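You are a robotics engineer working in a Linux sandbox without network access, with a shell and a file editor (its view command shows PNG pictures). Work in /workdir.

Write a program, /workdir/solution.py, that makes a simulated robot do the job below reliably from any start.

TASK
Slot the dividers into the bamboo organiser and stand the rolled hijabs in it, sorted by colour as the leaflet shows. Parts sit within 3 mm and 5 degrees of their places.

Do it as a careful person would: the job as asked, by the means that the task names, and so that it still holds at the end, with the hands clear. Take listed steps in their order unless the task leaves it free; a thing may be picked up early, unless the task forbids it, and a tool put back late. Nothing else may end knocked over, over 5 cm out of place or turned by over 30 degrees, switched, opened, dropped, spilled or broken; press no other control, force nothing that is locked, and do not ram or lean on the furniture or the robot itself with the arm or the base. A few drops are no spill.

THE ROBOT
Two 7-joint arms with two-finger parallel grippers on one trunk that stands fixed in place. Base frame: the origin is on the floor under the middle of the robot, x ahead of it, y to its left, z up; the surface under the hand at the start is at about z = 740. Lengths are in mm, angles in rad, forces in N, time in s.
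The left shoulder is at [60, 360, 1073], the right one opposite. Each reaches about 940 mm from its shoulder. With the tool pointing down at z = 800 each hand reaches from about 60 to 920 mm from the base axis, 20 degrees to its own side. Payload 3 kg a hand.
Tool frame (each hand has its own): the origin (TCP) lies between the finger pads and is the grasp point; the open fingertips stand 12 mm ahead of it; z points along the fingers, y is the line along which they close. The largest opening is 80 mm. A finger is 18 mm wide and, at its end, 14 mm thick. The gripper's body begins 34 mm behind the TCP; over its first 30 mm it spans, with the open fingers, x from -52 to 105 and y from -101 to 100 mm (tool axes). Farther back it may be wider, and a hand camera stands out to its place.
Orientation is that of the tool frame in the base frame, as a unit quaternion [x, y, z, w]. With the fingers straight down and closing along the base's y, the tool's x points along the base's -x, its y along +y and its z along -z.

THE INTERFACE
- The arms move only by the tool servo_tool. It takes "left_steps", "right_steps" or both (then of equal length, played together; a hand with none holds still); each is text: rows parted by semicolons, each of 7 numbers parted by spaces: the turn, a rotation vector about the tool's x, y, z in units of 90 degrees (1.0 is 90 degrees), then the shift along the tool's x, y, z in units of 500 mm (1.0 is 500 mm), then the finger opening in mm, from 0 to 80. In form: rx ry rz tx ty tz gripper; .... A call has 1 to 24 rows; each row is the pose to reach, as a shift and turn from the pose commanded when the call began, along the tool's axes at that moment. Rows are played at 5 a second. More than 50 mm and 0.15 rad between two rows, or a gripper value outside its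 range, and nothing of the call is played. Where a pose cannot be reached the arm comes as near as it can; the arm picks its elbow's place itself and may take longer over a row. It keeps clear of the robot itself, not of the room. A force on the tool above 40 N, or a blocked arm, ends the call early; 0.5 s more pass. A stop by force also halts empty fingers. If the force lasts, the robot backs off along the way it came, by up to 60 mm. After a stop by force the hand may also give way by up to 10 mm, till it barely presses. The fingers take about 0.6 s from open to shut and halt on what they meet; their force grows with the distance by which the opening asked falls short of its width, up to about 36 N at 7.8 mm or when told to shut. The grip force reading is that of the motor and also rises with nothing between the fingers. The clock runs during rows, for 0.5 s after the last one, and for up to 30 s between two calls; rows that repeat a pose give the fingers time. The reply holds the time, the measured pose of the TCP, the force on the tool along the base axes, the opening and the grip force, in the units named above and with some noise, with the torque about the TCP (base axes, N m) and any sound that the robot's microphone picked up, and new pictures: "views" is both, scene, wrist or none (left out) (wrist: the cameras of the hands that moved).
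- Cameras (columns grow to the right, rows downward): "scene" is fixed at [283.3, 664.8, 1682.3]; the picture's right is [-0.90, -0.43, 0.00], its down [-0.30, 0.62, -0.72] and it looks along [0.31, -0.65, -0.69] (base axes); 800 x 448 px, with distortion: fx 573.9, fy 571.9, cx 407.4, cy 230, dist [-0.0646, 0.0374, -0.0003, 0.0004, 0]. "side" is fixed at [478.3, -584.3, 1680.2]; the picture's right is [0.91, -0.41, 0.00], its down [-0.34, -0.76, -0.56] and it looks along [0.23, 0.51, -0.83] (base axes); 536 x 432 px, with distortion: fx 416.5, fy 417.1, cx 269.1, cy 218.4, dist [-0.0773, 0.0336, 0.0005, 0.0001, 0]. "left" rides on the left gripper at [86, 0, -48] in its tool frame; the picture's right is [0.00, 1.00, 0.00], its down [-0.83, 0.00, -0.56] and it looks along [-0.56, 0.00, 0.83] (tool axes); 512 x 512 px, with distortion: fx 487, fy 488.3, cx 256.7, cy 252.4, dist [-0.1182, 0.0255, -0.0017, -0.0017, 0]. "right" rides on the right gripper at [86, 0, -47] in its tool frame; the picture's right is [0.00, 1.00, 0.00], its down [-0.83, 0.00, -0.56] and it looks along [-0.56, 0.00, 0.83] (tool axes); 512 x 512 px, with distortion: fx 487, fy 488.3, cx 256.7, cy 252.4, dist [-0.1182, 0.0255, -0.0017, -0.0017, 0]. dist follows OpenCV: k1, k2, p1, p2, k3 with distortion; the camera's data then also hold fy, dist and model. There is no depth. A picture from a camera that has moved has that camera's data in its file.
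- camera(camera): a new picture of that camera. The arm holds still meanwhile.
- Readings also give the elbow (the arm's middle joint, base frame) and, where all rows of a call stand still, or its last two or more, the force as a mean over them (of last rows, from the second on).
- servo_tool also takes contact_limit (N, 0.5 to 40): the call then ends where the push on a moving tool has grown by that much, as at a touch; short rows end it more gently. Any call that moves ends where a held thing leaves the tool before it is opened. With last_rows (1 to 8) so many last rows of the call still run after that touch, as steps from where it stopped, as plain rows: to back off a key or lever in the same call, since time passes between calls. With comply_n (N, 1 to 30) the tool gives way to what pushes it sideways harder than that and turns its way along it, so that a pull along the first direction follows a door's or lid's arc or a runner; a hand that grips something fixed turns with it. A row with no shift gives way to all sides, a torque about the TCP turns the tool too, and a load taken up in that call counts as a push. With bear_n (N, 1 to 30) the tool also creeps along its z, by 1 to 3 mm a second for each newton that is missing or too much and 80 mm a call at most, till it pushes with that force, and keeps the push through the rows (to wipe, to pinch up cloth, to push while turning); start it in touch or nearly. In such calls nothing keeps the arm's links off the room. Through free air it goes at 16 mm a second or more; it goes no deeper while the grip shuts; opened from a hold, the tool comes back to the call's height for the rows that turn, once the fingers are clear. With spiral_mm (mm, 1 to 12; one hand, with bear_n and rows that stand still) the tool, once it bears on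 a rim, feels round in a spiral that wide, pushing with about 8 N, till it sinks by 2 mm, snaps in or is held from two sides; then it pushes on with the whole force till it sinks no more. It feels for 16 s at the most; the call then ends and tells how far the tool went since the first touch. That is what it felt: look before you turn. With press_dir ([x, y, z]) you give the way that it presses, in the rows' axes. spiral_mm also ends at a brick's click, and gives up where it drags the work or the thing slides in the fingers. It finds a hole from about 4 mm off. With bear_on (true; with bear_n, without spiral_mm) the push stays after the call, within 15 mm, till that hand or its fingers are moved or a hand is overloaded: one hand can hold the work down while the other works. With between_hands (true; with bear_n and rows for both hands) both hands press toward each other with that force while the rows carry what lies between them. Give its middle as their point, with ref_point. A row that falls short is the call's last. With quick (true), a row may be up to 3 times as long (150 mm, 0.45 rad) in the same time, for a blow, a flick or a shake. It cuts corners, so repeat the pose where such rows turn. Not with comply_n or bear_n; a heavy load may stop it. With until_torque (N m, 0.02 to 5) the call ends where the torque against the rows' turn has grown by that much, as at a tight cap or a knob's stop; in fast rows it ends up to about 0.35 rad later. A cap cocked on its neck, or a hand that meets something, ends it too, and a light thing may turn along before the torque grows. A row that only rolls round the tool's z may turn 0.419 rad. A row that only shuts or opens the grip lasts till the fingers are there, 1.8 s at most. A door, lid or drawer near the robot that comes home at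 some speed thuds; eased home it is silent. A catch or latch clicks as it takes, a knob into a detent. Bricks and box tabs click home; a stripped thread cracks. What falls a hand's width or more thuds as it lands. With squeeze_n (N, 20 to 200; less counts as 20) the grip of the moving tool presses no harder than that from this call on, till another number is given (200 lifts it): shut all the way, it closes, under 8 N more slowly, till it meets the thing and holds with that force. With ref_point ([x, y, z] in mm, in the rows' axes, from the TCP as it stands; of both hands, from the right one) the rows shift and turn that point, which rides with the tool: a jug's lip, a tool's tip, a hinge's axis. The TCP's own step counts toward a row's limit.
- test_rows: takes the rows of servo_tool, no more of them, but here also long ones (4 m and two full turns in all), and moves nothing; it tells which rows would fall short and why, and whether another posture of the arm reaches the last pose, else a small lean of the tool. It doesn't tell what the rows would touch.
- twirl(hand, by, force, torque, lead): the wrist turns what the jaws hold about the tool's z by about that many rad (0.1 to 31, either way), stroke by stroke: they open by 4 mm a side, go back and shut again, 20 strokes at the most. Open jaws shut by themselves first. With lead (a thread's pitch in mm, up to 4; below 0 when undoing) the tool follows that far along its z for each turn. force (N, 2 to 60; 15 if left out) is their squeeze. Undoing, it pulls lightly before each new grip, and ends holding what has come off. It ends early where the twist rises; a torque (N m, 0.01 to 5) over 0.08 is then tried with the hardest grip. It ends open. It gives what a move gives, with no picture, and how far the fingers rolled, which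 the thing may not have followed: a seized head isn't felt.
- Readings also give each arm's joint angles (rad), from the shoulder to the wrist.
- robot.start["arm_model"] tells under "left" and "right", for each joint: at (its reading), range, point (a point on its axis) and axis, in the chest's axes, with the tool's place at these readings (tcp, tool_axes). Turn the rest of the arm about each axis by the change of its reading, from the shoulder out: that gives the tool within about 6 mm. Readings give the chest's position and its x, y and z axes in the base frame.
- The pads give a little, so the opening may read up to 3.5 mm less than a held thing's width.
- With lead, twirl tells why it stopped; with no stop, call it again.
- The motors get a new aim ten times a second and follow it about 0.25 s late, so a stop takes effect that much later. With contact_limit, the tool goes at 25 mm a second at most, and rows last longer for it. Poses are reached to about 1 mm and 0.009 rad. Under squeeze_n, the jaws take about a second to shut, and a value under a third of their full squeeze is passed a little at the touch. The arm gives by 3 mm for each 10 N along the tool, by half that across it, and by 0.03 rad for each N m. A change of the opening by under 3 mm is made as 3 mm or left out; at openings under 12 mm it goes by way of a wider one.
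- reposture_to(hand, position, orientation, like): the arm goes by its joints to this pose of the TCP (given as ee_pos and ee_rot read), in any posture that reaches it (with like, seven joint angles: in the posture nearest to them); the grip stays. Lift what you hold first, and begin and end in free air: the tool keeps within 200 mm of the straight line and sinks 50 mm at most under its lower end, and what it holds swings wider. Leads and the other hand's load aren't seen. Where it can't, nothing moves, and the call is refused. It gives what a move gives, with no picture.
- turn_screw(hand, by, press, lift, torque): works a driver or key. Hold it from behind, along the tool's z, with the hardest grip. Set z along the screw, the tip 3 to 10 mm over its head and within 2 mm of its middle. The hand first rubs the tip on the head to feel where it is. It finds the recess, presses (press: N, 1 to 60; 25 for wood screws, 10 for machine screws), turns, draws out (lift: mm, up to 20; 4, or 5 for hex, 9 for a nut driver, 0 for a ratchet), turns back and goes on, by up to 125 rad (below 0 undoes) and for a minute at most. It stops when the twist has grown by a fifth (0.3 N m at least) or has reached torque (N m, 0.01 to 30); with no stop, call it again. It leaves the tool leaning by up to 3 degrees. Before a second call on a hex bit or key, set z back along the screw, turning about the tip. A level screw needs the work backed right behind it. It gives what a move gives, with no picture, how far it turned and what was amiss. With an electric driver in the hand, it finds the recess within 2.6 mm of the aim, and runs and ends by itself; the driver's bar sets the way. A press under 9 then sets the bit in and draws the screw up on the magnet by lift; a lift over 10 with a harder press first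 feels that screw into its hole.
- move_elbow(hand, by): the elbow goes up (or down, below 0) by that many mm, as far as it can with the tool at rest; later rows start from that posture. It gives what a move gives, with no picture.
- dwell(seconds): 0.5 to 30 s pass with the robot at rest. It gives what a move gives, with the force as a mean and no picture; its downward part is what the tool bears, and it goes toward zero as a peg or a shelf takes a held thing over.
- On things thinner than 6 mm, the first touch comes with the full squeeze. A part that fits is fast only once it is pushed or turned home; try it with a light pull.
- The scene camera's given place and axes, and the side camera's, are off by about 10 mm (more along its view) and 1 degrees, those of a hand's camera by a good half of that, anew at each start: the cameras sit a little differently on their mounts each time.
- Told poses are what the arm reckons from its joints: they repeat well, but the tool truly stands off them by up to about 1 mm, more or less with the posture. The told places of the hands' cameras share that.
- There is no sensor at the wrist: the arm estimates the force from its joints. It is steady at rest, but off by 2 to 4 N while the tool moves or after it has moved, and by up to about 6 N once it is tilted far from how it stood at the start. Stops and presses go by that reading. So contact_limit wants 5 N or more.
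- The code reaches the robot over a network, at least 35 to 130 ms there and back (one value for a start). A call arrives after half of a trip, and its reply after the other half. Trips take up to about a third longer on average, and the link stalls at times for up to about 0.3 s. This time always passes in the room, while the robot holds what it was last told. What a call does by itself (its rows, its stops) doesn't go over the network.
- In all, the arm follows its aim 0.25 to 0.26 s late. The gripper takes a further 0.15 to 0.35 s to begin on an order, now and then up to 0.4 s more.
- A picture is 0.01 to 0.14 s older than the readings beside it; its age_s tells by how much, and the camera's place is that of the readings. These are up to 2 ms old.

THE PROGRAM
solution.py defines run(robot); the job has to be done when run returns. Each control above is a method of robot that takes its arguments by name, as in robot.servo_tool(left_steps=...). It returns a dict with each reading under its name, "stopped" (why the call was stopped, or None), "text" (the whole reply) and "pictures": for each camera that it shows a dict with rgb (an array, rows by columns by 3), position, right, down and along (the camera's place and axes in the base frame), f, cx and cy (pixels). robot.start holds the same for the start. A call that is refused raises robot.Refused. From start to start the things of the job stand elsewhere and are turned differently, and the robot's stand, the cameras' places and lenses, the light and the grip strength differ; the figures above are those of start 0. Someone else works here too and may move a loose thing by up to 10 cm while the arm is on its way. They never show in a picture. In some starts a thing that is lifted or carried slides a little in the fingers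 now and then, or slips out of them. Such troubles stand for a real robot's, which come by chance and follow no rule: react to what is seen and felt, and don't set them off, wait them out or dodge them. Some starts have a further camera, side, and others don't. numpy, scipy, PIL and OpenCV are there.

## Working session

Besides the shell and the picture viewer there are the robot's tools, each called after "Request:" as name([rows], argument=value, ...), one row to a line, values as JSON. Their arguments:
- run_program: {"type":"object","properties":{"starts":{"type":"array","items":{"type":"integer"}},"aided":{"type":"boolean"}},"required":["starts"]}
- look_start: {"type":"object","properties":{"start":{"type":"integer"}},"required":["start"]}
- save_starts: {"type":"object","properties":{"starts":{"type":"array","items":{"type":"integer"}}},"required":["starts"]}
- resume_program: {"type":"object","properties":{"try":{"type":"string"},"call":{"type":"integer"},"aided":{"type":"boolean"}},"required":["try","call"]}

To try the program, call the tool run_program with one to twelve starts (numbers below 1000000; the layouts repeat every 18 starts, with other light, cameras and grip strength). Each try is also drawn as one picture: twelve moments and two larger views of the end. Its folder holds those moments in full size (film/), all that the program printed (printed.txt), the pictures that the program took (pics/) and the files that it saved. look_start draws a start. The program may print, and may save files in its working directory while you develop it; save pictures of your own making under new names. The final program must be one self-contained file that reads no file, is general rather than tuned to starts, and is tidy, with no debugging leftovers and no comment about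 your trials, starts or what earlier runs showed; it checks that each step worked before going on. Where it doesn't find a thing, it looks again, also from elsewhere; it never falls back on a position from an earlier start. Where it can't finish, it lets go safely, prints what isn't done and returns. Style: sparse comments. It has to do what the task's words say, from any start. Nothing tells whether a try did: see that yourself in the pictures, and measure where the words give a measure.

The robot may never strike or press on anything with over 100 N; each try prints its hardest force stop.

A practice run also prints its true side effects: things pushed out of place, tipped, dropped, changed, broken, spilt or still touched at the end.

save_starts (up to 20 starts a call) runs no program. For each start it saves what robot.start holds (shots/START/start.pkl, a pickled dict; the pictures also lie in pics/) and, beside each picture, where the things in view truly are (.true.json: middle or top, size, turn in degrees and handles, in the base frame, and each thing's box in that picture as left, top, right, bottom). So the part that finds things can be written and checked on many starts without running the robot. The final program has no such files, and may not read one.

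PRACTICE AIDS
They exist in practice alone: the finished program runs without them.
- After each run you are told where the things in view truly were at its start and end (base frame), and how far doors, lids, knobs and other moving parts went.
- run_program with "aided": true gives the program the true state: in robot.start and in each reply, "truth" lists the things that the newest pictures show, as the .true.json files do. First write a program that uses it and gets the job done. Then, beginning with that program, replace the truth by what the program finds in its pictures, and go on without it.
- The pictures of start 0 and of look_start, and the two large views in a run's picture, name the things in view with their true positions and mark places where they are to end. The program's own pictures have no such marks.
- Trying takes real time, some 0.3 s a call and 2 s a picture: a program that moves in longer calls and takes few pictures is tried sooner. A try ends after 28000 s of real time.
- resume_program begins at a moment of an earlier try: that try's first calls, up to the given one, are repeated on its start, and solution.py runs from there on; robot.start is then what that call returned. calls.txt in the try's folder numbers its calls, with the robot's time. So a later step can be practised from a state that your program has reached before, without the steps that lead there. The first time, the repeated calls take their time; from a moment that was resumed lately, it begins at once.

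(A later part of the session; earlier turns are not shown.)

```bash
cd /workdir && cat dev/p2_arm.py dev/p3_scene.py
```

```text
# ---------------------------------------------------------------- the arms

FLIP = np.diag([-1.0, 1.0, -1.0, 1.0])


def tool(at, yaw=0.0, pitch=0.0, lean=0.0):
    """Fingers down; pitch tips them away from the camera, lean towards one finger."""
    return shift(*at) @ turn('z', yaw) @ turn('x', lean) @ turn('y', -pitch) @ FLIP


def hand_points(opening):
    """Points over the hand's lower surface, in the tool frame."""
    def patch(xs, ys, zs):
        return np.array(list(itertools.product(xs, ys, zs)), float)

    across = np.linspace(-1, 1, 5)
    inner = opening / 2
    fingers = np.vstack([patch(9.5 * across, [inner, inner + 7, inner + 14], [12, 4, -4]),
                         patch(11 * across[::2], [inner + 20], [-12]),
                         patch(11 * across[::2], [inner + 26], [-21])])
    body = np.vstack([patch(18 * across, np.linspace(-92, 92, 19), [-33]),
                      patch(21 * across, [-102, 102], [-43, -62]),
                      patch([-24, 24], np.linspace(-100, 100, 11), [-62]),
                      patch([-52, -40, -29], [-22, 0, 22], [-39]),
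                      patch([-52], [-22, 0, 22], [-60, -82]),
                      patch([92], [-13, 0, 13], [-41]), patch([73], [-13, 13], [-54]),
                      patch([112], [-13, 13], [-64])])
    return np.vstack([fingers, fingers * [1, -1, 1]]), body


def finger_solids(pose, opening):
    return [Solid(pose @ shift(0, s * (opening / 2 + out), z), half)
            for s in (-1, 1) for out, z, half in ((8, 3, (10, 8, 10)), (14, -20, (13, 13, 15)))]


def hand_solids(pose, opening):
    return finger_solids(pose, opening) + [
        Solid(pose @ shift(z=-66), (26, 102, 33)), Solid(pose @ shift(-35, 0, -70), (18, 23, 32)),
        Solid(pose @ shift(72, 0, -72), (42, 18, 32)), Solid(pose @ shift(z=-190), (58, 58, 92), True)]


class Trouble(Exception):
    """A step didn't work out; it may be tried again."""


class Dropped(Trouble):
    def __init__(self, thing):
        super().__init__('it slipped out of the fingers')
        self.thing = thing


class Arm:
    def __init__(self, robot, name):
        self.robot, self.name = robot, name
        self.side = 1 if name == 'left' else -1
        self.base, self.mount, self.bias = np.eye(4), np.eye(4), np.zeros(3)
        self.held = self.in_hand = self.held_width = self.came_from = None
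        self.sightings = []
        model = robot.start['arm_model'][name]
        chest = shift(*robot.start['chest position'])
        chest[:3, :3] = np.array(robot.start['chest axes']).T
        joints = carry(chest, model['point'])
        self.shoulder = joints[0]
        self.span = np.linalg.norm(joints[3] - joints[0]) + np.linalg.norm(joints[5] - joints[3])
        self.read(robot.start)
        wrist = carry(inv(self.pose), joints[5])
        self.wrist_back, self.wrist_out = -wrist[2], np.hypot(wrist[0], wrist[1])
        self.aim = self.pose
        self.grip = min(self.opening, 80.0)
        self.camera = inv(self.pose) @ View(self.picture()).told

    def read(self, reply):
        self.reply = reply
        self.reading = shift(*reply[self.name + '_ee_pos'])
        self.reading[:3, :3] = Rotation.from_quat(reply[self.name + '_ee_rot']).as_matrix()
        self.pose = self.base @ shift(*self.bias) @ self.reading
        self.opening = reply[self.name + '_gripper_width']

    def picture(self):
        return self.robot.camera(camera=self.name)['pictures'][self.name]

    def roll(self, pose):
        """The wrist's last joint at this pose, in degrees."""
        out = pose[:3, 3] - self.wrist_back * pose[:3, 2] - self.shoulder
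        bearing = np.degrees(np.arctan2(out @ pose[:3, 1], -out @ pose[:3, 0]))
        return wrap(45 - self.side * bearing) - 45

    def spare_reach(self, pose):
        """By how many mm the arm could stretch further; below 0 the pose is out of reach."""
        out = pose[:3, 3] - self.wrist_back * pose[:3, 2] - self.shoulder
        axial = out @ pose[:3, 2]
        stretch = np.hypot(axial, np.sqrt(max(out @ out - axial ** 2, 0)) - self.wrist_out)
        if not -195 < self.roll(pose) < 108:
            return -100.0
        return min(self.span - stretch, stretch - 250)

    def between(self, a, b, step):
        """Poses from a to b; the hand turns the way round that the wrist allows."""
        def yaw(pose):
            level = pose[:3, :3] @ FLIP[:3, :3]
            return np.degrees(np.arctan2(level[1, 0] - level[0, 1], level[0, 0] + level[1, 1]))

        swing = wrap(yaw(b) - yaw(a))
        swing += 360 * round((self.side * (self.roll(b) - self.roll(a)) - swing) / 360)
        rest = Rotation.from_matrix(a[:3, :3].T @ turn('z', -swing)[:3, :3] @ b[:3, :3]).as_rotvec()
        angle = np.hypot(np.radians(swing), np.linalg.norm(rest))
        n = int(max(1, np.ceil(np.linalg.norm(b[:3, 3] - a[:3, 3]) / step), np.ceil(angle / 0.125)))
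        poses = []
        for k in np.arange(1, n + 1) / n:
            pose = turn('z', k * swing) @ a @ twist([0, 0, 0, *(k * rest)])
            pose[:3, 3] = a[:3, 3] + k * (b[:3, 3] - a[:3, 3])
            if angle > 0.25:
                lack = min(self.spare_reach(a), self.spare_reach(b), 15) - self.spare_reach(pose)
                pose[:2, 3] += unit((self.shoulder - pose[:3, 3])[:2]) * np.clip(1.3 * lack, 0, 40)
            poses.append(pose)
        return poses

    def rows(self, poses):
        steps = [untwist(inv(self.aim) @ pose) for pose in poses]
        return ';'.join(' '.join('%.6f' % v for v in (*(s[3:] / (np.pi / 2)), *(s[:3] / 500), self.grip))
                        for s in steps)

    def move(self, *stops, grip=None, step=45.0, rest=0, **options):
        """Goes through the given poses; False where the arm was stopped or fell short."""
        if grip is not None:
            self.grip = float(np.clip(grip, 0, 80))
        poses = [self.aim]
        for stop in stops:
            poses += self.between(poses[-1], stop, step)
        poses = poses[1:] + [poses[-1]] * (rest if stops else max(rest, 1))
        while poses:
            batch, poses = poses[:22], poses[22:]
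            self.read(self.robot.servo_tool(**{self.name + '_steps': self.rows(batch)}, **options))
            miss = apart(self.pose, batch[-1])
            stopped = self.reply['stopped'] or ''
            arrived = not stopped and 'short by' not in self.reply['text'] and miss[0] < 8 and miss[1] < 4
            self.aim = batch[-1] if arrived else self.pose
            if self.held and ('left the tool' in stopped or self.opening < self.held_width - 2.5):
                self.held.pose = self.pose @ self.in_hand
                lost, self.held = self.held, None
                raise Dropped(lost)
            if not arrived:
                return False
        return True

    def settle(self, pose, within=0.4):
        """Works off what the arm's last move fell short of this pose."""
        for _ in range(3):
            print('   settle', (pose - self.pose)[:3, 3])
            if np.linalg.norm((pose - self.pose)[:2, 3]) < within:
                break
            self.aim = self.pose
            self.move(pose, rest=1)

    def rebase(self, offset, views):
        """Shifts this arm's reckoning, and its views, to agree with the other arm's."""
        change = shift(*offset)
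        self.base, self.aim, self.pose = (change @ pose for pose in (self.base, self.aim, self.pose))
        for view in views:
            view.pose = change @ view.pose

    def take(self, thing):
        self.held, self.in_hand, self.held_width = thing, inv(self.pose) @ thing.pose, self.opening
        self.came_from = thing.pose

    def release(self, opening):
        self.held.pose = self.pose @ self.in_hand
        self.held = None
        self.move(grip=opening)

    def ease(self):
        """Lifts an elbow that has drifted sideways, before the shoulder winds up."""
        if 0.6 < abs(self.reply[self.name + '_joint angles'][2]) < 1.55:
            self.read(self.robot.move_elbow(hand=self.name, by=200))

    def look(self):
        view = View(self.picture())
        self.sightings.append((self.reading, view.told))
        view.pose = self.base @ view.told @ self.mount
        view.tool = self.base @ view.told @ inv(self.camera)
        view.blockers = finger_solids(view.tool, self.opening)
        self.aim = self.pose = view.tool
        if self.held:
            self.held.pose = view.tool @ self.in_hand
        return view

    def align_readings(self):
        """Tells the camera's place on the hand from the steady error in the tool's readings."""
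        tools, cameras = (np.array(poses) for poses in zip(*self.sightings))
        design = [np.c_[pose[:3, :3], np.eye(3)] for pose in tools] + [np.c_[np.zeros((3, 3)), 0.2 * np.eye(3)]]
        x = np.linalg.lstsq(np.vstack(design), np.r_[(cameras - tools)[:, :3, 3].ravel(), 0, 0, 0], rcond=None)[0]
        self.camera[:3, :3] = Rotation.from_matrix((inv(tools) @ cameras)[:, :3, :3]).mean().as_matrix()
        self.camera[:3, 3], self.bias = x[:3], x[3:]
        print('   align', x)

    def aimed(self, target, distance, yaw, pitch):
        pose = tool((0, 0, 0), yaw, pitch)
        camera = pose @ self.camera
        pose[:3, 3] = target - distance * camera[:3, 2] - camera[:3, 3]
        return pose

    def viewpoint(self, target, distance, yaw=0.0, pitch=-15.0):
        """A pose within reach, as like the wished one as may be, whose camera looks at the target."""
        for dyaw, dpitch in sorted(itertools.product(range(-90, 91, 15), range(-10, 46, 5)),
                                   key=lambda d: abs(d[0]) / 4 + abs(d[1])):
            pose = self.aimed(target, distance, yaw + dyaw, pitch + dpitch)
            if self.spare_reach(pose) > 15 and pose[2, 3] > TRAVEL - 20:
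                return pose
        return None


# ---------------------------------------------------------------- what is known of the table

def shows_tops(view, tops):
    """Whether a roll's spiral at each of these points could be made out."""
    sight = view.eye - tops
    whole = [view.sees(tops + corner) for corner in itertools.product((-21, 21), (-21, 21), (0,))]
    return np.all(whole, 0) & (np.linalg.norm(sight, axis=1) < 450) & (unit(sight)[:, 2] > 0.7)


class Scene:
    def __init__(self):
        self.tray = self.leaflet = None
        self.rolls, self.spare = [], []
        self.last_seen = {}
        self.pictures = 0

    def roll(self, colour):
        return next((roll for roll in self.rolls if roll.colour == colour), None)

    def loose(self, but=()):
        return [thing for thing in self.rolls + self.spare if thing not in but]

    def solids(self, but=()):
        return self.tray.parts() + self.loose(but) + ([self.leaflet] if self.leaflet else [])

    def room(self, pose, opening, but=()):
        """The least gap between the hand at this pose and anything else."""
        points = carry(pose, np.vstack(hand_points(opening)))
        near = [s for s in self.solids(but) if s.distance(pose[:3, 3]) < 140]
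        return min([points[:, 2].min() - TABLE] + [s.distance(points).min() for s in near])

    def free_spots(self, near):
        """Places on the table where a roll can stand, the handiest first."""
        far_side = min([self.tray.at[0] + 60] + [divider.at[0] - 90 for divider in self.spare])
        spots = np.array([(x, y, TABLE + ROLL_HALF[2]) for x in np.arange(330, far_side, 10)
                          for y in range(-380, 281, 10)])
        gaps = np.min([solid.distance(spots) for solid in self.solids()], 0)
        spots = spots[gaps > min(62, gaps.max() - 1)]
        return sorted(spots, key=lambda p: np.linalg.norm(p - near) / 4 + np.linalg.norm(p - self.tray.at))

    def forget(self, thing):
        self.rolls, self.spare = ([t for t in things if t is not thing] for things in (self.rolls, self.spare))

    def note_rolls(self, view):
        self.pictures += 1
        for top, colour in find_tops(view, RIM + 31):
            z = TABLE + 2 * ROLL_HALF[2] + FLOOR * self.tray.covers(top)
            top = view.eye + (top - view.eye) * (view.eye[2] - z) / (view.eye[2] - top[2])
            roll = next((r for r in self.rolls if np.linalg.norm(r.top - top) < 22
                         and np.linalg.norm(np.median(r.shades, 0) - colour) < 0.25), None)
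            if roll is None:
                roll = Roll(np.eye(4))
                self.rolls.append(roll)
            roll.pose, roll.seen_in = shift(*top) @ shift(z=-ROLL_HALF[2]), self.pictures
            roll.shades.append(colour)
        self.rolls = [roll for roll in self.rolls
                      if roll.seen_in == self.pictures or not shows_tops(view, roll.top[None])[0]]
        self.name_rolls()

    def name_rolls(self):
        if self.rolls:
            shades = np.array([np.median(roll.shades, 0) for roll in self.rolls])
            cost = ((shades[:, None] - shade(list(COLOURS.values()))) ** 2).sum(2)
            cost += np.array([[0.03 * np.tanh((self.pictures - roll.seen_in) / 5)] for roll in self.rolls])
            names = dict(zip(*linear_sum_assignment(cost)))
            for i, roll in enumerate(self.rolls):
                roll.colour = list(COLOURS)[names[i]] if i in names else None
                self.last_seen[roll.colour] = roll.at

    def sight_tray(self, view, guess=None, slack=FLAT):
        """Where a picture of the whole tray shows it; None if it isn't near the guess."""
        tray = Tray(self.tray.pose if guess is None else guess)
        search_edges([view], tray, {0: span(6, 1), 1: span(6, 1), 5: span(0.02, 0.01)}, self.loose())
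        share, visible = fit_edges([view], tray, slack, self.loose())
        return tray.pose if share > 0.7 and visible > 100 else None

    def move_tray(self, pose):
        for roll in self.rolls:
            if self.tray.covers(roll.at) and roll.at[2] < RIM:
                roll.pose = pose @ inv(self.tray.pose) @ roll.pose
        self.tray.pose = pose

    def refine_tray(self, view):
        """Takes what a close view of part of the rim adds; False if it gainsays the tray's place."""
        tray = Tray(self.tray.pose)
        share, visible = fit_edges([view], tray, (1.5, 1.5, 0, 0, 0, 0.002), self.loose(), reaches=(7, 3))
        if share > 0.7 and visible > 25:
            self.move_tray(tray.pose)
        return share > 0.4 or visible < 40

    def anchor(self, view):
        """Corrects the view so that it shows the tray just where it is held to be."""
        pose = self.sight_tray(view, slack=(3, 3, 2, 0.004, 0.004, 0.02))
        if pose is None or apart(pose, self.tray.pose)[0] > 6:
            return False
        view.pose = self.tray.pose @ inv(pose) @ view.pose
        return True
```

```bash
cd /workdir && cat dev/p4_job.py
```

```text
# ---------------------------------------------------------------- the job

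GROOVES = ([(True, shift(0, y, FLOOR + LONG_HALF[2] - TRAY_HALF[2])) for y in LONG_GROOVES]
           + [(False, shift(x, 0, FLOOR + SHORT_HALF[2] - TRAY_HALF[2]) @ turn('z', 90)) for x in SHORT_GROOVES])
CELLS = {colour: shift(x, y, FLOOR + ROLL_HALF[2] - TRAY_HALF[2])
         for row, y in zip(PLAN, (64.3, 0, -64.3)) for colour, x in zip(row, (-96.3, -32, 32, 96.3))}
ATTEMPTS = 7


def leaned(divider, hold, lean):
    """The hand astride the standing divider, and once the grip has tipped it on its foot."""
    foot = shift(z=-divider.half[2])
    grasp = divider.pose @ foot @ turn('x', lean) @ inv(foot) @ hold
    straddle = grasp.copy()
    straddle[:3, 3] = (divider.pose @ hold)[:3, 3]
    return straddle, grasp


def require(condition, trouble):
    if not condition:
        raise Trouble(trouble)


class Job:
    def __init__(self, robot):
        self.arms = [Arm(robot, 'left'), Arm(robot, 'right')]
        self.scene = Scene()
        self.awkward = []

    # moving about

    def other(self, arm):
        return self.arms[arm is self.arms[0]]

    def nearer(self, point):
        return self.arms[int(point[1] < 0)]

    def holder(self):
        return next((arm for arm in self.arms if arm.held), None)

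    def reach(self, arm, *stops, **options):
        """A move that has to arrive; a pose where one didn't is shunned from then on."""
        if not arm.move(*stops, **options):
            self.awkward.append((arm, stops[-1]))
            raise Trouble('the %s hand was held up' % arm.name)

    def travel(self, arm, pose, grip=None, height=TRAVEL):
        stops = [pose]
        if np.linalg.norm(pose[:2, 3] - arm.aim[:2, 3]) > 15 or apart(arm.aim, pose)[1] > 12:
            stops = [at_height(p, height) for p in (arm.aim, pose) if p[2, 3] < height - 5] + stops
        self.reach(arm, *stops, grip=grip, rest=1)
        if not arm.held:
            arm.ease()

    def park(self, arm):
        place = tool((520, arm.side * 490, 1080))
        if apart(arm.aim, place)[0] > 10:
            self.travel(arm, place)

    def view(self, arm, target, distance, yaw=0.0, pitch=-15.0):
        pose = arm.viewpoint(np.array(target, float), distance, yaw, pitch)
        if pose is not None:
            self.park(self.other(arm))
            self.travel(arm, pose, None if arm.held else 80)
        return arm.look()

    def cost(self, arm, pose, opening, but=()):
        """How awkward it is for the arm to come down to this pose; inf where it can't."""
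        reach = min(arm.spare_reach(pose), arm.spare_reach(at_height(pose, TRAVEL)))
        if reach < 4:
            return np.inf
        room = self.scene.room(pose, opening, but)
        failures = sum(a is arm and np.linalg.norm(p[:2, 3] - pose[:2, 3]) < 12 and apart(p, pose)[1] < 5
                       for a, p in self.awkward)
        return np.inf if room < 3 else 20 / reach + 15 / room + abs(arm.roll(pose) + 20) / 150 + 3 * failures

    # finding things

    def calibrate(self, arm):
        s = arm.side
        for x, y in ((600, 30 * s), (600, -120 * s), (500, 120 * s), (700, 0), (600, 30 * s)):
            first = self.view(arm, (x, y, RIM), 440, 0, -12)
            tray, score = find_tray([first])
            if score < 0.25:
                continue
            views = [self.view(arm, (*tray.at[:2], RIM), 340, s * yaw, pitch)
                     for yaw, pitch in ((55, -15), (0, 8), (-60, -20), (-125, -5))]
            mount, share = calibrate(views, [first], tray)
            if share > 0.8:
                arm.mount = mount
                return tray, [first] + views
        raise Trouble("the organiser wasn't found")

    def survey(self):
        scene = self.scene = Scene()
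        views, pairs = [], []
        for arm in self.arms:
            tray, seen = self.calibrate(arm)
            if scene.tray and np.linalg.norm(scene.tray.at - tray.at) < 8:
                arm.rebase(scene.tray.at - tray.at, seen)
            else:
                scene.tray = tray
            x, y = tray.at[:2]
            pairs.append([self.view(arm, (x + 215, y + arm.side * out, RIM), 330, 0, 0) for out in (30, 150)])
            seen += pairs[-1] + [self.view(arm, (x + ahead, y + arm.side * 255, RIM + 28), 370, 0, -22)
                                 for ahead in (110, -130)]
            arm.align_readings()
            for view in seen:
                scene.note_rolls(view)
            views += seen
        front, back = (e or 0.0 for e in label_evidence(views, scene.tray, scene.rolls))
        require(abs(front - back) > 0.15, "the organiser's label wasn't made out")
        if back > front:
            scene.tray.pose = scene.tray.pose @ turn('z', 180)
        scene.leaflet = find_leaflet(pairs)
        require(scene.leaflet, "the leaflet wasn't found")
        scene.spare = find_racked(pairs[0] + pairs[1], True, [scene.tray], scene.solids())
        self.sweep(lambda: len(scene.rolls) >= len(CELLS), scene.tray.at, views)

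    def sweep(self, done, near, seen=(), within=1000):
        """Looks over the table from one place outwards, until done() holds; gives the new views."""
        spots = np.array([(x, y, RIM + 28) for x in range(260, 901, 40) for y in range(-500, 461, 40)], float)
        spots = spots[(self.scene.leaflet.distance(spots) > 60) & (np.linalg.norm(spots - near, axis=1) < within)]
        spots = spots[np.argsort(np.linalg.norm(spots - near, axis=1))]
        for view in seen:
            spots = spots[~shows_tops(view, spots)]
        views = []
        while len(spots) and not done():
            target = spots[np.linalg.norm(spots - spots[0], axis=1) < 130].mean(0)
            views.append(self.view(self.nearer(target), target, 370, 0, -25))
            self.scene.note_rolls(views[-1])
            spots = spots[1:][~shows_tops(views[-1], spots[1:])]
        return views

    def look_round(self, at):
        """Views of one place from several sides, by one arm."""
        arm = self.nearer(at)
        return [self.view(arm, at, 380, arm.side * yaw, pitch)
                for yaw, pitch in ((60, 0), (0, -28), (-15, 5), (-85, 0), (-150, -5))]

    def overlook_tray(self, arm):
        """A view of the tray from above, wherever it has got to."""
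        scene = self.scene
        for yaw in (0, 40, -40):
            view = self.view(arm, (*scene.tray.at[:2], RIM), 330, yaw, -25)
            pose = scene.sight_tray(view)
            if pose is not None:
                scene.move_tray(pose)
                return view
            wide = self.view(arm, (*scene.tray.at[:2], RIM), 480, yaw, -25)
            guess = find_tray([wide])[0].pose
            if guess[:3, 0] @ scene.tray.pose[:3, 0] < 0:
                guess = guess @ turn('z', 180)
            pose = scene.sight_tray(wide, guess)
            if pose is not None:
                scene.move_tray(pose)
        raise Trouble("the organiser wasn't found")

    def find_divider(self, is_long):
        """The nearest divider of this kind in its rack, freshly measured."""
        scene = self.scene
        x, y = scene.tray.at[:2]
        known = sorted((d.at for d in scene.spare if d.is_long == is_long), key=lambda at: at[0])
        side = 1 if is_long else -1
        targets = known[:1] + [(x + 200, y + side * out, RIM - 29) for out in (140, 0, 280, -140, -280)]
        for target in targets:
            for _ in range(3):
                view = self.view(self.nearer(target), target, 300, 0, 0)
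                rest = [d for d in scene.spare if d.is_long != is_long]
                found = find_racked([view], is_long, [scene.tray] + rest, scene.tray.parts() + scene.rolls)
                if not found:
                    break
                scene.spare = rest + found
                scene.note_rolls(view)
                if np.linalg.norm(found[0].at - target) < 45:
                    return found[0]
                target = found[0].at
        raise Trouble("it wasn't found")

    def find_roll(self, colour):
        scene = self.scene
        if scene.roll(colour) is None:
            self.sweep(lambda: scene.roll(colour), scene.last_seen.get(colour, scene.tray.at))
        require(scene.roll(colour), "it wasn't found")
        return scene.roll(colour)

    # dividers

    def plan_divider(self, divider, groove, but=()):
        """The best (cost, arm, hold, lean) for taking this divider to its groove."""
        offsets = (0, 16, -16, 32, -32, 48, -48, 80, -80) if divider.is_long else (0, 16, -16, 48, -48, 62, -62)
        best = (np.inf, None, None, None)
        for arm, yaw, pitch, offset in itertools.product(self.arms, (0, 180), (0, 8, -8), offsets):
            hold = tool((offset, 0, 28), yaw, pitch)
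            base = abs(offset) / 25 + abs(pitch) / 5 + (divider.is_long and offset == 0)
            if base > best[0]:
                continue
            base += self.plan_seat(arm, divider, hold, groove, but)[0]
            for lean in (0, 3, -3, 6, -6, 9, -9, 12, -12):
                total = base + abs(lean) / 2.5
                if total < best[0]:
                    total += max(self.cost(arm, pose, 18, [divider, *but]) for pose in leaned(divider, hold, lean))
                if total < best[0]:
                    best = (total, arm, hold, lean)
        return best

    def plan_seat(self, arm, divider, hold, groove, but=()):
        """The cost of the better way round to put a held divider in, and that place in the tray."""
        places = [groove @ turn('z', flip) for flip in (0, 180)]
        costs = [self.cost(arm, self.scene.tray.pose @ place @ hold, 18, [divider, *but]) for place in places]
        return min(costs), places[int(np.argmin(costs))]

    def post_spotter(self, arm, groove):
        """Sets this arm where its camera faces a divider that hangs over the groove."""
        seat = self.scene.tray.pose @ groove
        poses = []
        for turned, distance in itertools.product((0, 20, -20, 40, -40, 180, 160, 200, 140, 220), (420, 370)):
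            pose = arm.aimed((seat[:3, 3] + self.scene.tray.at) / 2 + (0, 0, 45), distance, heading(seat) + 90 + turned, 16)
            if arm.spare_reach(pose) > 15 and pose[0, 3] < seat[0, 3] + 40:
                poses.append(pose)
        require(poses, "the groove can't be watched")
        self.travel(arm, max(poses, key=lambda p: arm.side * p[1, 3]), 80)

    def fetch_divider(self, is_long, groove):
        scene = self.scene
        divider = self.find_divider(is_long)
        _, arm, hold, lean = self.plan_divider(divider, groove)
        if arm is None:
            near = [roll for roll in scene.rolls if divider.distance(roll.top) < 140]
            require(near, "the hand can't get at it")
            roll = min(near, key=lambda r: (self.plan_divider(divider, groove, [r])[0], divider.distance(r.top)))
            place = self.aside(roll)
            self.set_down(self.fetch_roll(roll.colour, place), place)
            raise Trouble('a roll stood in the way')
        self.overlook_tray(arm)
        self.travel(arm, raised(leaned(divider, hold, lean)[0], 70), 80)
        self.post_spotter(self.other(arm), groove)
        view = arm.look()
        search_edges([view], divider, {1: span(6, 0.5), 5: span(0.02, 0.005)}, scene.rolls)
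        share, _ = fit_edges([view], divider, (0, 5, 0, 0, 0, 0.05), scene.rolls)
        print('   hover', arm.name, round(share, 2), _, hold[0, 3], lean)
        require(share > 0.45, 'it has been moved')
        straddle, grasp = leaned(divider, hold, lean)
        arm.move(grip=18)
        self.reach(arm, raised(straddle, 22))
        self.reach(arm, straddle, step=3, contact_limit=8)
        arm.move(grasp, grip=0, step=2, rest=5)
        require(1.5 < arm.opening < 6, 'the grip missed it')
        divider.pose = arm.pose @ inv(hold)
        arm.take(divider)
        self.reach(arm, divider.pose @ shift(z=20) @ hold, step=10)
        return arm

    def spot(self, arm):
        """This hand's own view of its work, and the other's in this hand's reckoning."""
        own, view = arm.look(), self.other(arm).look()
        view.blockers += hand_solids(arm.pose, arm.opening)
        require(self.scene.refine_tray(own) and self.scene.anchor(view), 'the organiser has been moved')
        return own, view

    def measure_hold(self, arm):
        scene, divider = self.scene, arm.held
        view = self.spot(arm)[1]
        others = scene.solids([divider])
        for wide in (3, 1):
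            search_edges([view], divider, {0: wide * span(4, 0.5), 2: wide * span(5, 0.5),
                                           4: wide * span(0.07, 0.005)}, others)
        share, _ = fit_edges([view], divider, (5, 0.3, 5, 0.003, 0.06, 0.003), others)
        print('   hold', round(share, 2), _)
        require(share > 0.5, "it isn't seen in the hand")
        arm.in_hand = inv(arm.pose) @ divider.pose

    def insert(self, arm, groove):
        scene, divider = self.scene, arm.held
        place = self.plan_seat(arm, divider, inv(arm.in_hand), groove)[1]

        def hand(above):
            return raised(scene.tray.pose @ place, above) @ inv(arm.in_hand)

        height = max(912, arm.aim[2, 3])
        halfway = shift(*(hand(0) - arm.aim)[:2, 3] / 2) @ at_height(arm.aim, height)
        self.reach(arm, at_height(arm.aim, height), halfway, at_height(hand(0), 912), hand(88), rest=1)
        for _ in range(3):
            self.measure_hold(arm)
            off = apart(divider.pose, raised(scene.tray.pose @ place, 88))
            print('   off', untwist(inv(raised(scene.tray.pose @ place, 88)) @ divider.pose) * [1, 1, 1, 57, 57, 57])
            if off[0] < 3 and off[1] < 1.5:
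                break
            self.reach(arm, hand(88), rest=1)
        self.reach(arm, hand(64), step=10, rest=1)
        arm.settle(hand(64), 0.6)
        entered, before = arm.move(hand(46), step=2, contact_limit=8), arm.in_hand
        self.measure_hold(arm)
        print('   entry', apart(before, arm.in_hand))
        require(entered and apart(before, arm.in_hand)[1] < 1.5, "it didn't go into its grooves")
        arm.move(raised(arm.aim, -45.5), step=4, contact_limit=10)
        require(arm.pose[2, 3] < hand(16)[2, 3], "it didn't go into its grooves")
        arm.release(18)
        scene.forget(divider)
        scene.tray.dividers.append((place, divider.half))
        self.reach(arm, raised(arm.aim, 110), rest=1)

    def slot(self, number):
        scene = self.scene
        is_long, groove = GROOVES[number]
        arm = self.holder()
        if len(scene.tray.dividers) > number:
            views = [self.overlook_tray(self.nearer(scene.tray.at))]
            views.append(self.view(self.nearer(scene.tray.at), (*scene.tray.at[:2], RIM), 330, 45, 5))
            require(scene.anchor(views[1]), 'the organiser has been moved')
        else:
            if arm:
                self.overlook_tray(self.other(arm))
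                self.post_spotter(self.other(arm), groove)
            arm = arm or self.fetch_divider(is_long, groove)
            self.insert(arm, groove)
            views = self.spot(arm)
        divider = Divider(scene.tray.pose @ groove, is_long)
        others = scene.tray.parts()[:-1] + scene.rolls
        search_edges(views, divider, {1: span(2, 0.5), 2: span(16, 0.5), 4: span(0.06, 0.01)}, others)
        share, _ = fit_edges(views, divider, (0, 2, 5, 0, 0.05, 0.01), others, reaches=(5, 2.5))
        print('   seated', share, untwist(inv(scene.tray.pose @ groove) @ divider.pose) * [1, 1, 1, 57, 57, 57])

    # rolls

    def plan_roll(self, roll, place):
        """The best (cost, arm, grasp) for taking a standing roll to this place."""
        best = (np.inf, None, None)
        for arm, pitch in itertools.product(self.arms, (0, 6, 12, 18)):
            hold = tool((0, 0, ROLL_HALF[2] - 17), 0, pitch)
            base = pitch / 4 - arm.side * roll.at[1] / 300
            if base > best[0]:
                continue
            cost, yaw = min((self.cost(arm, roll.pose @ turn('z', yaw) @ hold, 66, [roll]), yaw)
                            for yaw in range(0, 360, 15))
            total = base + cost + self.plan_stand(arm, roll, hold, place)[0]
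            if total < best[0]:
                best = (total, arm, turn('z', yaw) @ hold)
        return best

    def plan_stand(self, arm, roll, hold, place):
        """The cost of the best turn for standing a held roll down, with the fingers on a diagonal, and that turn."""
        diagonal = 45 - heading(hold @ FLIP)
        return min((self.cost(arm, place @ turn('z', diagonal + yaw) @ hold, 60, [roll]), diagonal + yaw)
                   for yaw in range(0, 360, 90))

    def fetch_roll(self, colour, place):
        scene = self.scene
        roll = self.find_roll(colour)
        _, arm, hold = self.plan_roll(roll, scene.tray.pose @ place)
        require(arm, "the hand can't get at it")
        self.park(self.other(arm))
        self.travel(arm, raised(roll.pose @ hold, 75), 66)
        expected = roll.at
        scene.note_rolls(arm.look())
        if roll.seen_in < scene.pictures:
            scene.forget(roll)
        require(scene.roll(colour) is roll and np.linalg.norm(roll.at - expected) < 8, 'it has been moved')
        self.reach(arm, raised(roll.pose @ hold, 36))
        self.reach(arm, roll.pose @ hold, step=5, contact_limit=8)
        arm.move(grip=0)
        if not 43 < arm.opening < 51:
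            scene.forget(roll)
            raise Trouble('the grip missed it')
        arm.take(roll)
        arm.in_hand[1, 3] = 0
        return arm

    def set_down(self, arm, place):
        """Stands the held roll on a place given in the tray's frame; False if it is stopped on the way."""
        scene, roll = self.scene, arm.held
        place = place @ turn('z', self.plan_stand(arm, roll, inv(arm.in_hand), scene.tray.pose @ place)[1])

        def hand(above):
            return raised(scene.tray.pose @ place, above) @ inv(arm.in_hand)

        self.park(self.other(arm))
        self.travel(arm, at_height(hand(0), 932), height=932)
        self.reach(arm, hand(88), rest=1)
        require(scene.refine_tray(arm.look()), 'the organiser has been moved')
        self.reach(arm, hand(68), step=10)
        if arm.move(hand(3), step=4, contact_limit=10, rest=1):
            arm.settle(hand(3))
            arm.move(hand(0.3), contact_limit=10)
        if arm.pose[2, 3] > hand(25)[2, 3]:
            return False
        arm.release(60)
        roll.pose = shift(*(scene.tray.pose @ place)[:3, 3])
        self.reach(arm, raised(arm.aim, 60))
        return True

    def aside(self, roll):
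        return inv(self.scene.tray.pose) @ shift(*self.scene.free_spots(roll.at)[0])

    def misplacement(self, colour):
        roll = self.scene.roll(colour)
        if roll is None or roll.seen_in < self.scene.pictures:
            return np.inf
        return np.linalg.norm(roll.at - (self.scene.tray.pose @ CELLS[colour])[:3, 3])

    def stand(self, colour):
        arm = self.holder()
        if arm:
            self.overlook_tray(self.other(arm))
        arm = arm or self.fetch_roll(colour, CELLS[colour])
        if not self.set_down(arm, CELLS[colour]):
            self.set_down(arm, self.aside(arm.held))
            raise Trouble("it didn't go into its cell")
        self.scene.note_rolls(self.overlook_tray(arm))
        print('   placed', colour, self.misplacement(colour))
        require(self.misplacement(colour) < 1.7, "it doesn't stand in the middle of its cell")

    # the whole

    def withdraw(self):
        for arm in self.arms:
            if arm.aim[2, 3] < TRAVEL - 25:
                if not arm.held and 1 < arm.opening < 70:
                    arm.move(grip=arm.opening + 10)
                arm.move(at_height(arm.aim, TRAVEL), step=20)

    def insist(self, what, step, *arguments):
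        for attempt in range(ATTEMPTS):
            try:
                if attempt:
                    self.withdraw()
                return step(*arguments)
            except Trouble as trouble:
                reason = trouble
                print('  NOTE', what, trouble)
                if isinstance(trouble, Dropped):
                    self.scene.forget(trouble.thing)
        raise Trouble('%s (%s)' % (what, reason))

    def do(self):
        self.insist('looking over the table', self.survey)
        for number in range(len(GROOVES)):
            self.insist('slotting divider %d' % (number + 1), self.slot, number)
        for colour in CELLS:
            self.insist('standing the %s hijab' % colour, self.stand, colour)
        for arm in self.arms:
            self.park(arm)


def run(robot):
    try:
        Job(robot).do()
    except Trouble as trouble:
        print('Not done:', trouble)
```

```bash
cd /workdir && cat dev/dbg.py dev/drop.py dev/exR.py dev/exD.py dev/off.py dev/v.py; ls runs | tail -12; ls runs/017_start3; cat runs/017_start3/dbg.txt | grep -v settle | tail -70
```

```text
import pickle, traceback, sys
np.set_printoptions(precision=1, suppress=True, linewidth=200)
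_LOG = []; _CALLS = []
_look, _run, _move = Arm.look, run, Arm.move
class _Spy:
    def __init__(self, robot): self._r = robot; self.last = None; self.n = 0
    def __getattr__(self, k):
        v = getattr(self._r, k)
        if k in ('start', 'Refused'): return v
        def f(**a):
            self.n += 1; self.last = r = v(**a)
            for arm in (_JOB[0].arms if hasattr(_JOB[0], 'arms') else ()):
                if arm.held is not None and arm.name + '_ee_pos' in r:
                    _CALLS.append((self.n, r['time'], arm.name, type(arm.held).__name__, arm.in_hand, r[arm.name + '_ee_pos'], r[arm.name + '_ee_rot'], r[arm.name + '_gripper_width'], r['stopped'], r.get('truth'), [l for l in r['text'].split('\n') if 'sound' in l or 'hear' in l]))
            return r
        return f
def _dlook(self):
    v = _look(self)
    d = dict(v.__dict__); d['rgb'] = cv2.imencode('.png', v.rgb.astype('u1'))[1]
    d['blockers'] = [(b.pose, b.half, b.is_round) for b in v.blockers]
    d['held'] = None if self.held is None else (type(self.held).__name__, self.held.half, self.in_hand)
    d['truth'] = self.robot.last.get('truth'); d['call'] = self.robot.n; d['opening'] = self.opening
    d['mount'] = self.mount; d['base'] = self.base; d['camera'] = self.camera
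    sc = _JOB[0].scene
    d['tray'] = None if sc.tray is None else (sc.tray.pose, list(sc.tray.dividers))
    d['leaflet'] = sc.leaflet and sc.leaflet.pose
    d['rolls'] = [(r.pose, r.colour) for r in sc.rolls]
    print('  #%d look %s call %d %s' % (len(_LOG), self.name, self.robot.n, sys._getframe(1).f_code.co_name), np.round(self.reply[self.name + '_joint angles'], 1))
    _LOG.append((self.name, sys._getframe(1).f_code.co_name, d))
    return v
def _dmove(self, *a, **k):
    ok = _move(self, *a, **k)
    if not ok: print('  !! call', self.robot.n, self.name, sys._getframe(1).f_code.co_name, 'stopped:', self.reply['stopped'], self.pose[:3, 3], self.reply[self.name + '_ft_force'], self.opening, '' if self.reply['stopped'] else [l for l in self.reply['text'].split('\n') if ':' not in l[:20] or 'short' in l][:2], self.reply[self.name + '_joint angles'])
    return ok
Arm.look, Arm.move = _dlook, _dmove
_JOB = []
_init = Job.__init__
def _dinit(self, robot): _JOB.append(self); _init(self, robot)
Job.__init__ = _dinit
def _true_err(job, truth, colour):
    tt = [t for t in truth if 'organ' in t['name']]
    if not tt: return None
    T = job.scene.tray.pose.copy(); T[:3, 3] = tt[0]['centre']; T = T @ shift(0, 1, 0)
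    c = CELLS[colour][:3, 3]; c = np.r_[np.round(c[:2] / 32) * 32, c[2]]
    e = [carry(inv(T), t['centre']) - c for t in truth if 'roll' in t['name']]
    e = min(e, key=np.linalg.norm)
    return e[:2] if np.linalg.norm(e) < 20 else None
_release = Arm.release
def _drelease(self, opening):
    job = _JOB[0]; self._pred = carry(inv(job.scene.tray.pose), (self.pose @ self.in_hand)[:3, 3]); self._rot = (inv(job.scene.tray.pose) @ self.pose)[:2, :2]
    job._last = self
    return _release(self, opening)
Arm.release = _drelease
_stand = Job.stand
def _dstand(self, colour):
    try: _stand(self, colour)
    finally:
        r = self.scene.roll(colour); truth = self.arms[0].robot.last.get('truth')
        if r is not None and self.scene.tray.covers(r.at) and not self.holder() and truth:
            c = np.round(CELLS[colour][:2, 3] / 32) * 32; a = self._last; t = _true_err(self, truth, colour)
            print('   ERR', colour, a.name, *np.round(np.r_[a._pred[:2] - c, carry(inv(self.scene.tray.pose), r.at)[:2] - c, (np.nan, np.nan) if t is None else t, a._rot.ravel()], 2))
Job.stand = _dstand
def run(robot):
    out = sys.stdout; sys.stdout = open('dbg.txt', 'w')
    try: _run(_Spy(robot))
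    except Exception: traceback.print_exc(file=sys.stdout)
    finally: pickle.dump(_LOG, open('log.pkl', 'wb'))
    pickle.dump(_CALLS, open('calls.pkl', 'wb'))
    sys.stdout.close(); sys.stdout = out
    print(''.join([l for l in open('dbg.txt') if 'Not done' in l or 'Error' in l or 'NOTE' in l][-4:])[:400], end='')
    print('END', _JOB[0].arms[0].reply['time'], _JOB[0].arms[1].reply['time'])

# forced drops for practice: _DROPS = {number of the carry: share of the way}
_DROPS = {}; _CARRY = [0]; _RNG = []
_take0, _move1 = Arm.take, Arm.move
def _dtake(self, thing):
    _take0(self, thing); _CARRY[0] += 1; self._drop = _DROPS.pop(_CARRY[0], None)
def _fmove(self, *stops, **k):
    if self.held and getattr(self, '_drop', None) is not None and len(stops) >= 2:
        poses = [self.aim]
        for stop in stops: poses += self.between(poses[-1], stop, 45)
        n = int(np.clip(round(self._drop * (len(poses) - 1)), 0, len(poses) - 1)); self._drop = None
        print('   FORCED DROP', type(self.held).__name__, n, len(poses) - 1, poses[n][:3, 3])
        held, self.held = self.held, None
        if n > 1: _move1(self, *poses[1:n], step=60)
        _move1(self, *poses[max(n, 1) if n else 0:n + 2], grip=70, step=60)
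        self.held = held
        return _move1(self, grip=0)
    return _move1(self, *stops, **k)
Arm.take, Arm.move = _dtake, _fmove
def _do(self):
    rng = np.random.default_rng(int(abs(self.arms[0].pose[0, 3]) * 10))
    self.insist('survey', self.survey)
    for n in range(5): self.insist('slot', self.slot, n)
    for k, colour in enumerate(CELLS):
        if k in (0, 1, 3, 4):
            try: self.insist('stand', self.stand, colour)
            except Trouble: pass
            continue
        for attempt in range(3):
            try:
                _DROPS[_CARRY[0] + 1] = rng.uniform(0.45, 1)
                self.stand(colour)
            except Dropped as d:
                at = d.thing.at.copy(); self.scene.forget(d.thing); self.withdraw()
                vs = self.look_round(np.r_[at[:2], 790])
                _LOG[-1][2]['dropped'] = (colour, d.thing.shades, at)
                break
            except Trouble: self.withdraw()
Job.do = _do
def _do(self):
    rng = np.random.default_rng(int(abs(self.arms[0].pose[0, 3]) * 10))
    self.insist('survey', self.survey)
    placed = rng.integers(0, 3)
    for n in range(placed): self.insist('slot', self.slot, n)
    for n in [0, 2, 1, 3, 4]:
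        if n < placed: continue
        for attempt in range(2):
            try:
                _DROPS[_CARRY[0] + 1] = rng.choice([0, 0.1, rng.uniform(0.1, 1), rng.uniform(0.1, 1)])
                self.insert(self.fetch_divider(*GROOVES[n]), GROOVES[n][1])
            except Dropped as d:
                at = d.thing.at.copy(); self.scene.forget(d.thing); self.withdraw()
                vs = self.look_round(np.r_[at[:2], 775])
                _LOG[-1][2]['dropped'] = (d.thing.is_long, [(s.pose, s.is_long) for s in self.scene.spare], at)
                break
            except Trouble: self.withdraw()
Job.do = _do
for f in ('p0_geom','p1_vision','p2_arm','p3_scene','p4_job'): exec(compile(open(f'/workdir/dev/{f}.py').read(),f,'exec'))
import pickle,sys,glob,time,json,types; sys.path.insert(0,'/workdir/dev'); from mont import mont
np.set_printoptions(precision=2,suppress=True,linewidth=200)
def mk(d):
    v=View.__new__(View); v.__dict__.update(d)
    if v.rgb.ndim<3: v.rgb=cv2.imdecode(v.rgb,1)
    v.rgb=v.rgb.astype('f4'); v.blockers=[b if isinstance(b,Solid) else Solid(*b) for b in v.blockers]
    if 'mount' in d: v.pose=d.get('base',np.eye(4))@v.told@v.mount
    return v
def load(run):
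    L,t=pickle.load(open(run+'/log.pkl','rb')); return [(a,b,mk(c)) for a,b,c in L],t
def views(run):
    run='/workdir/runs/'+run; out=[]
    for a,b,c in pickle.load(open(run+'/log.pkl','rb')):
        v=mk(c); v.arm=a; v.tag=b; out.append(v)
    return out
def show(vs,cols=4,sc=.75): mont([getattr(v,'rgb',v).astype('u1') for v in vs],cols,sc=sc)
def draw(v,thing,others=(),im=None,col=(255,0,0),sc=1):
    im=cv2.resize(v.rgb.astype('u1'),None,fx=sc,fy=sc,interpolation=cv2.INTER_CUBIC) if im is None else im
    p,_=visible_edges(v,thing,others)
    for q in v.project(carry(thing.pose,p)): cv2.circle(im,tuple(np.rint(((q+.5)*sc-.5)*16).astype(int)),12,col,-1,cv2.LINE_AA,4)
    return im
RUNS=['runs/005_start14']+sorted(glob.glob('runs/006_*'))
def layout(k):
    things=[]
    for f in glob.glob(f'/workdir/shots/{k}/**/*.true.json',recursive=True):
        j=json.load(open(f)); j=j if isinstance(j,list) else j.get('things',j)
        for t in j:
            if not any(t['name']==u['name'] and t['centre']==u['centre'] for u in things): things.append(t)
    return things
def fake(k):
    r=types.SimpleNamespace(start=pickle.load(open(f'/workdir/shots/{k}/start.pkl','rb'))); job=Job(r); T=layout(k); sc=job.scene
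    P=lambda t:shift(*t['centre'])@turn('z',t['yaw'])
    sc.tray=Tray(P([t for t in T if t['name']=='bamboo organiser'][0]))
    sc.rolls=[Roll(shift(*t['centre'])) for t in T if t['name']=='rolled hijab']
    sc.spare=sorted([Divider(P(t),'long' in t['name']) for t in T if 'divider' in t['name']],key=lambda d:(not d.is_long,d.at[0]))
    foot=845 if max(d.at[0] for d in sc.spare)<835 else 896
    sc.leaflet=Solid(shift(foot,0,740)@turn('y',30)@shift(50),(50,1000,400))
    return job
exec(open('dev/off.py').read())
V=views(sys.argv[1]); idx=[int(a) for a in sys.argv[4:]]
show([V[i] for i in idx],int(sys.argv[2]),float(sys.argv[3]))
012_start4
012_start7
013_start7
014_start7
015_start7
016_start0
016_start10
016_start4
016_start7
017_start11
017_start3
017_start8
calls.pkl
calls.txt
dbg.txt
film
film.png
log.pkl
pics
printed.txt
solution.py
  NOTE stand the left hand was held up
  #83 look right call 263 view [0.2 0.6 0.2 1.3 0.1 1.7 0.4]
  #84 look left call 267 set_down [ 0.6  0.6 -0.1  1.7  0.1  0.9 -0.4]
  !! call 269 left _fmove stopped: stopped in row 7 (left hand): the force on the tool changed by as much as was asked; the commanded pose now lies on the row's line, as far along as the tool got [644.7  11.  875. ] [-0.3, -0.5, 0.5] 47.3  [0.59, 0.63, -0.059, 1.679, 0.045, 0.833, -0.438]
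  #85 look left call 272 set_down [ 0.8  0.3 -0.   2.2  0.   0.7 -0. ]
  NOTE stand it didn't go into its cell
  #86 look left call 283 fetch_roll [ 0.3  0.7 -0.2  1.6  0.1  0.9 -0.7]
  NOTE stand it has been moved
  #87 look left call 287 view [ 0.3  0.7 -0.3  0.9  0.3  1.9  0.4]
  #88 look left call 289 fetch_roll [ 0.4  0.4 -0.2  2.   0.1  0.7 -0.4]
  #89 look left call 295 set_down [ 0.6  0.6 -0.1  1.7  0.   0.9 -0.4]
  #90 look left call 302 view [ 0.6  0.8 -0.1  0.9  0.5  1.6  1. ]
   placed yellow 0.9126456568849977
   ERR yellow left 0.11 0.33 -1.11 0.41 -0.5 0.36 -0.71 -0.7 -0.7 0.71
  #91 look left call 304 fetch_roll [ 1.   0.7  0.1  1.6 -0.1  0.9 -0.2]
   FORCED DROP Roll 9 13 [ 533.9 -137.5  932. ]
   ERR orange left -63.89 0.33 76.94 -63.19 nan nan -0.71 -0.7 -0.7 0.71
  #92 look right call 313 view [ 0.2  0.1  0.5  2.  -0.   1.   1.8]
  #93 look right call 315 view [-0.   0.4  0.5  1.5  0.   1.7  0.5]
  #94 look right call 317 view [ 0.  -0.5  0.5  2.6  0.3  0.9  0.1]
  #95 look right call 319 view [ 0.1 -0.1  0.2  2.3  0.   1.  -1.3]
  #96 look right call 321 view [ 0.1  0.2  0.2  1.8 -0.1  1.1 -2.2]
  #97 look left call 324 fetch_roll [ 0.2  0.7 -0.2  1.6  0.1  0.9 -0.3]
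   FORCED DROP Roll 9 14 [686.1  95.  932. ]
  #98 look left call 332 view [ 0.8  0.5 -0.2  1.5  0.1  1.2  1.6]
  #99 look left call 334 view [ 0.4  0.8 -0.1  0.9  0.2  1.9  0.4]
  #100 look left call 336 view [ 0.6 -0.  -0.   2.2 -0.   0.9  0.3]
  #101 look left call 338 view [ 0.4  0.3 -0.2  1.8  0.   1.1 -1.2]
  #102 look left call 340 view [ 0.4  0.6  0.   1.2 -0.1  1.3 -2.2]
  #103 look right call 343 fetch_roll [ 0.   0.9  0.1  1.2 -0.1  1.1 -0.1]
   FORCED DROP Roll 8 9 [ 646.8 -194.   932. ]
   ERR pink left -191.89 0.33 0.85 -0.52 nan nan -0.71 -0.7 -0.7 0.71
  #104 look right call 351 view [ 0.3  0.1  0.3  2.  -0.   1.1  1.6]
  #105 look right call 353 view [0.1 0.5 0.2 1.3 0.  1.8 0.3]
  #106 look right call 355 view [ 0.1 -0.4  0.2  2.6  0.1  0.9  0. ]
  #107 look right call 357 view [ 0.1  0.  -0.   2.1  0.   1.  -1.4]
  #108 look right call 359 view [ 0.1  0.3  0.1  1.7 -0.1  1.1 -2.3]
  #109 look right call 361 fetch_roll [ 0.3 -0.   0.2  2.6  0.   0.5 -0.3]
   FORCED DROP Roll 7 9 [531.1 -35.5 932. ]
   ERR white left 0.11 64.33 32.81 -20.25 nan nan -0.71 -0.7 -0.7 0.71
  #110 look right call 369 view [ 0.7  0.3  0.2  1.7 -0.   1.1  1.9]
  #111 look right call 371 view [0.4 0.5 0.2 1.3 0.2 1.8 0.6]
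  #112 look right call 373 view [ 0.4 -0.2  0.3  2.4  0.   0.9  0.4]
  #113 look right call 375 view [ 0.4 -0.   0.1  2.1  0.   1.  -1. ]
  #114 look right call 377 view [ 0.4  0.3  0.1  1.7 -0.1  1.1 -2.1]
  #115 look left call 380 fetch_roll [ 0.3  0.1 -0.2  2.5  0.   0.6 -0.5]
   FORCED DROP Roll 9 12 [555.   81.1 932. ]
   ERR tan left -63.89 64.33 -78.53 -23.44 nan nan -0.71 -0.7 -0.7 0.71
  #116 look left call 388 view [ 0.9  0.2 -0.1  1.8  0.   1.1  1.8]
  #117 look left call 390 view [ 0.5  0.5 -0.1  1.3  0.2  1.8  0.5]
  #118 look left call 392 view [ 0.7 -0.3 -0.   2.5 -0.1  0.9  0.4]
  #119 look left call 394 view [ 0.7 -0.  -0.3  2.2 -0.   1.  -1.1]
  #120 look left call 396 view [ 0.7  0.3 -0.3  1.7  0.   1.1 -2.2]
  #121 look right call 399 fetch_roll [ 0.2  0.6  0.   1.7 -0.   0.8 -0.8]
  #122 look right call 403 fetch_roll [ 0.1  0.5  0.1  1.8 -0.1  0.8 -1.6]
   FORCED DROP Roll 12 13 [ 575.  -118.7  932. ]
   ERR brown left -127.89 64.33 -0.12 -0.27 nan nan -0.71 -0.7 -0.7 0.71
  #123 look right call 411 view [ 0.6  0.1  0.1  2.  -0.   1.1  1.8]
  #124 look right call 413 view [0.4 0.4 0.  1.5 0.2 1.7 0.4]
  #125 look right call 415 view [ 0.5 -0.4  0.1  2.6 -0.   0.9  0.3]
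  #126 look right call 417 view [ 0.5 -0.1 -0.3  2.2 -0.   1.  -1.2]
  #127 look right call 419 view [ 0.5  0.2 -0.2  1.8 -0.   1.1 -2.3]
  #128 look left call 422 fetch_roll [ 0.5  0.2 -0.3  2.4  0.1  0.6 -0.4]
   FORCED DROP Roll 13 13 [ 549.7 -166.9  932. ]
   ERR black left -191.89 64.33 0.03 0.38 nan nan -0.71 -0.7 -0.7 0.71
  #129 look right call 431 view [ 0.4 -0.1  0.2  2.2  0.   1.   1.7]
  #130 look right call 433 view [0.3 0.3 0.1 1.7 0.1 1.7 0.3]
  #131 look right call 435 view [ 0.4 -0.5  0.1  2.7  0.   0.9  0.1]
  #132 look right call 437 view [ 0.5 -0.2 -0.3  2.3 -0.1  1.  -1.3]
  #133 look right call 439 view [ 0.5  0.1 -0.3  1.9 -0.   1.  -2.3]
```

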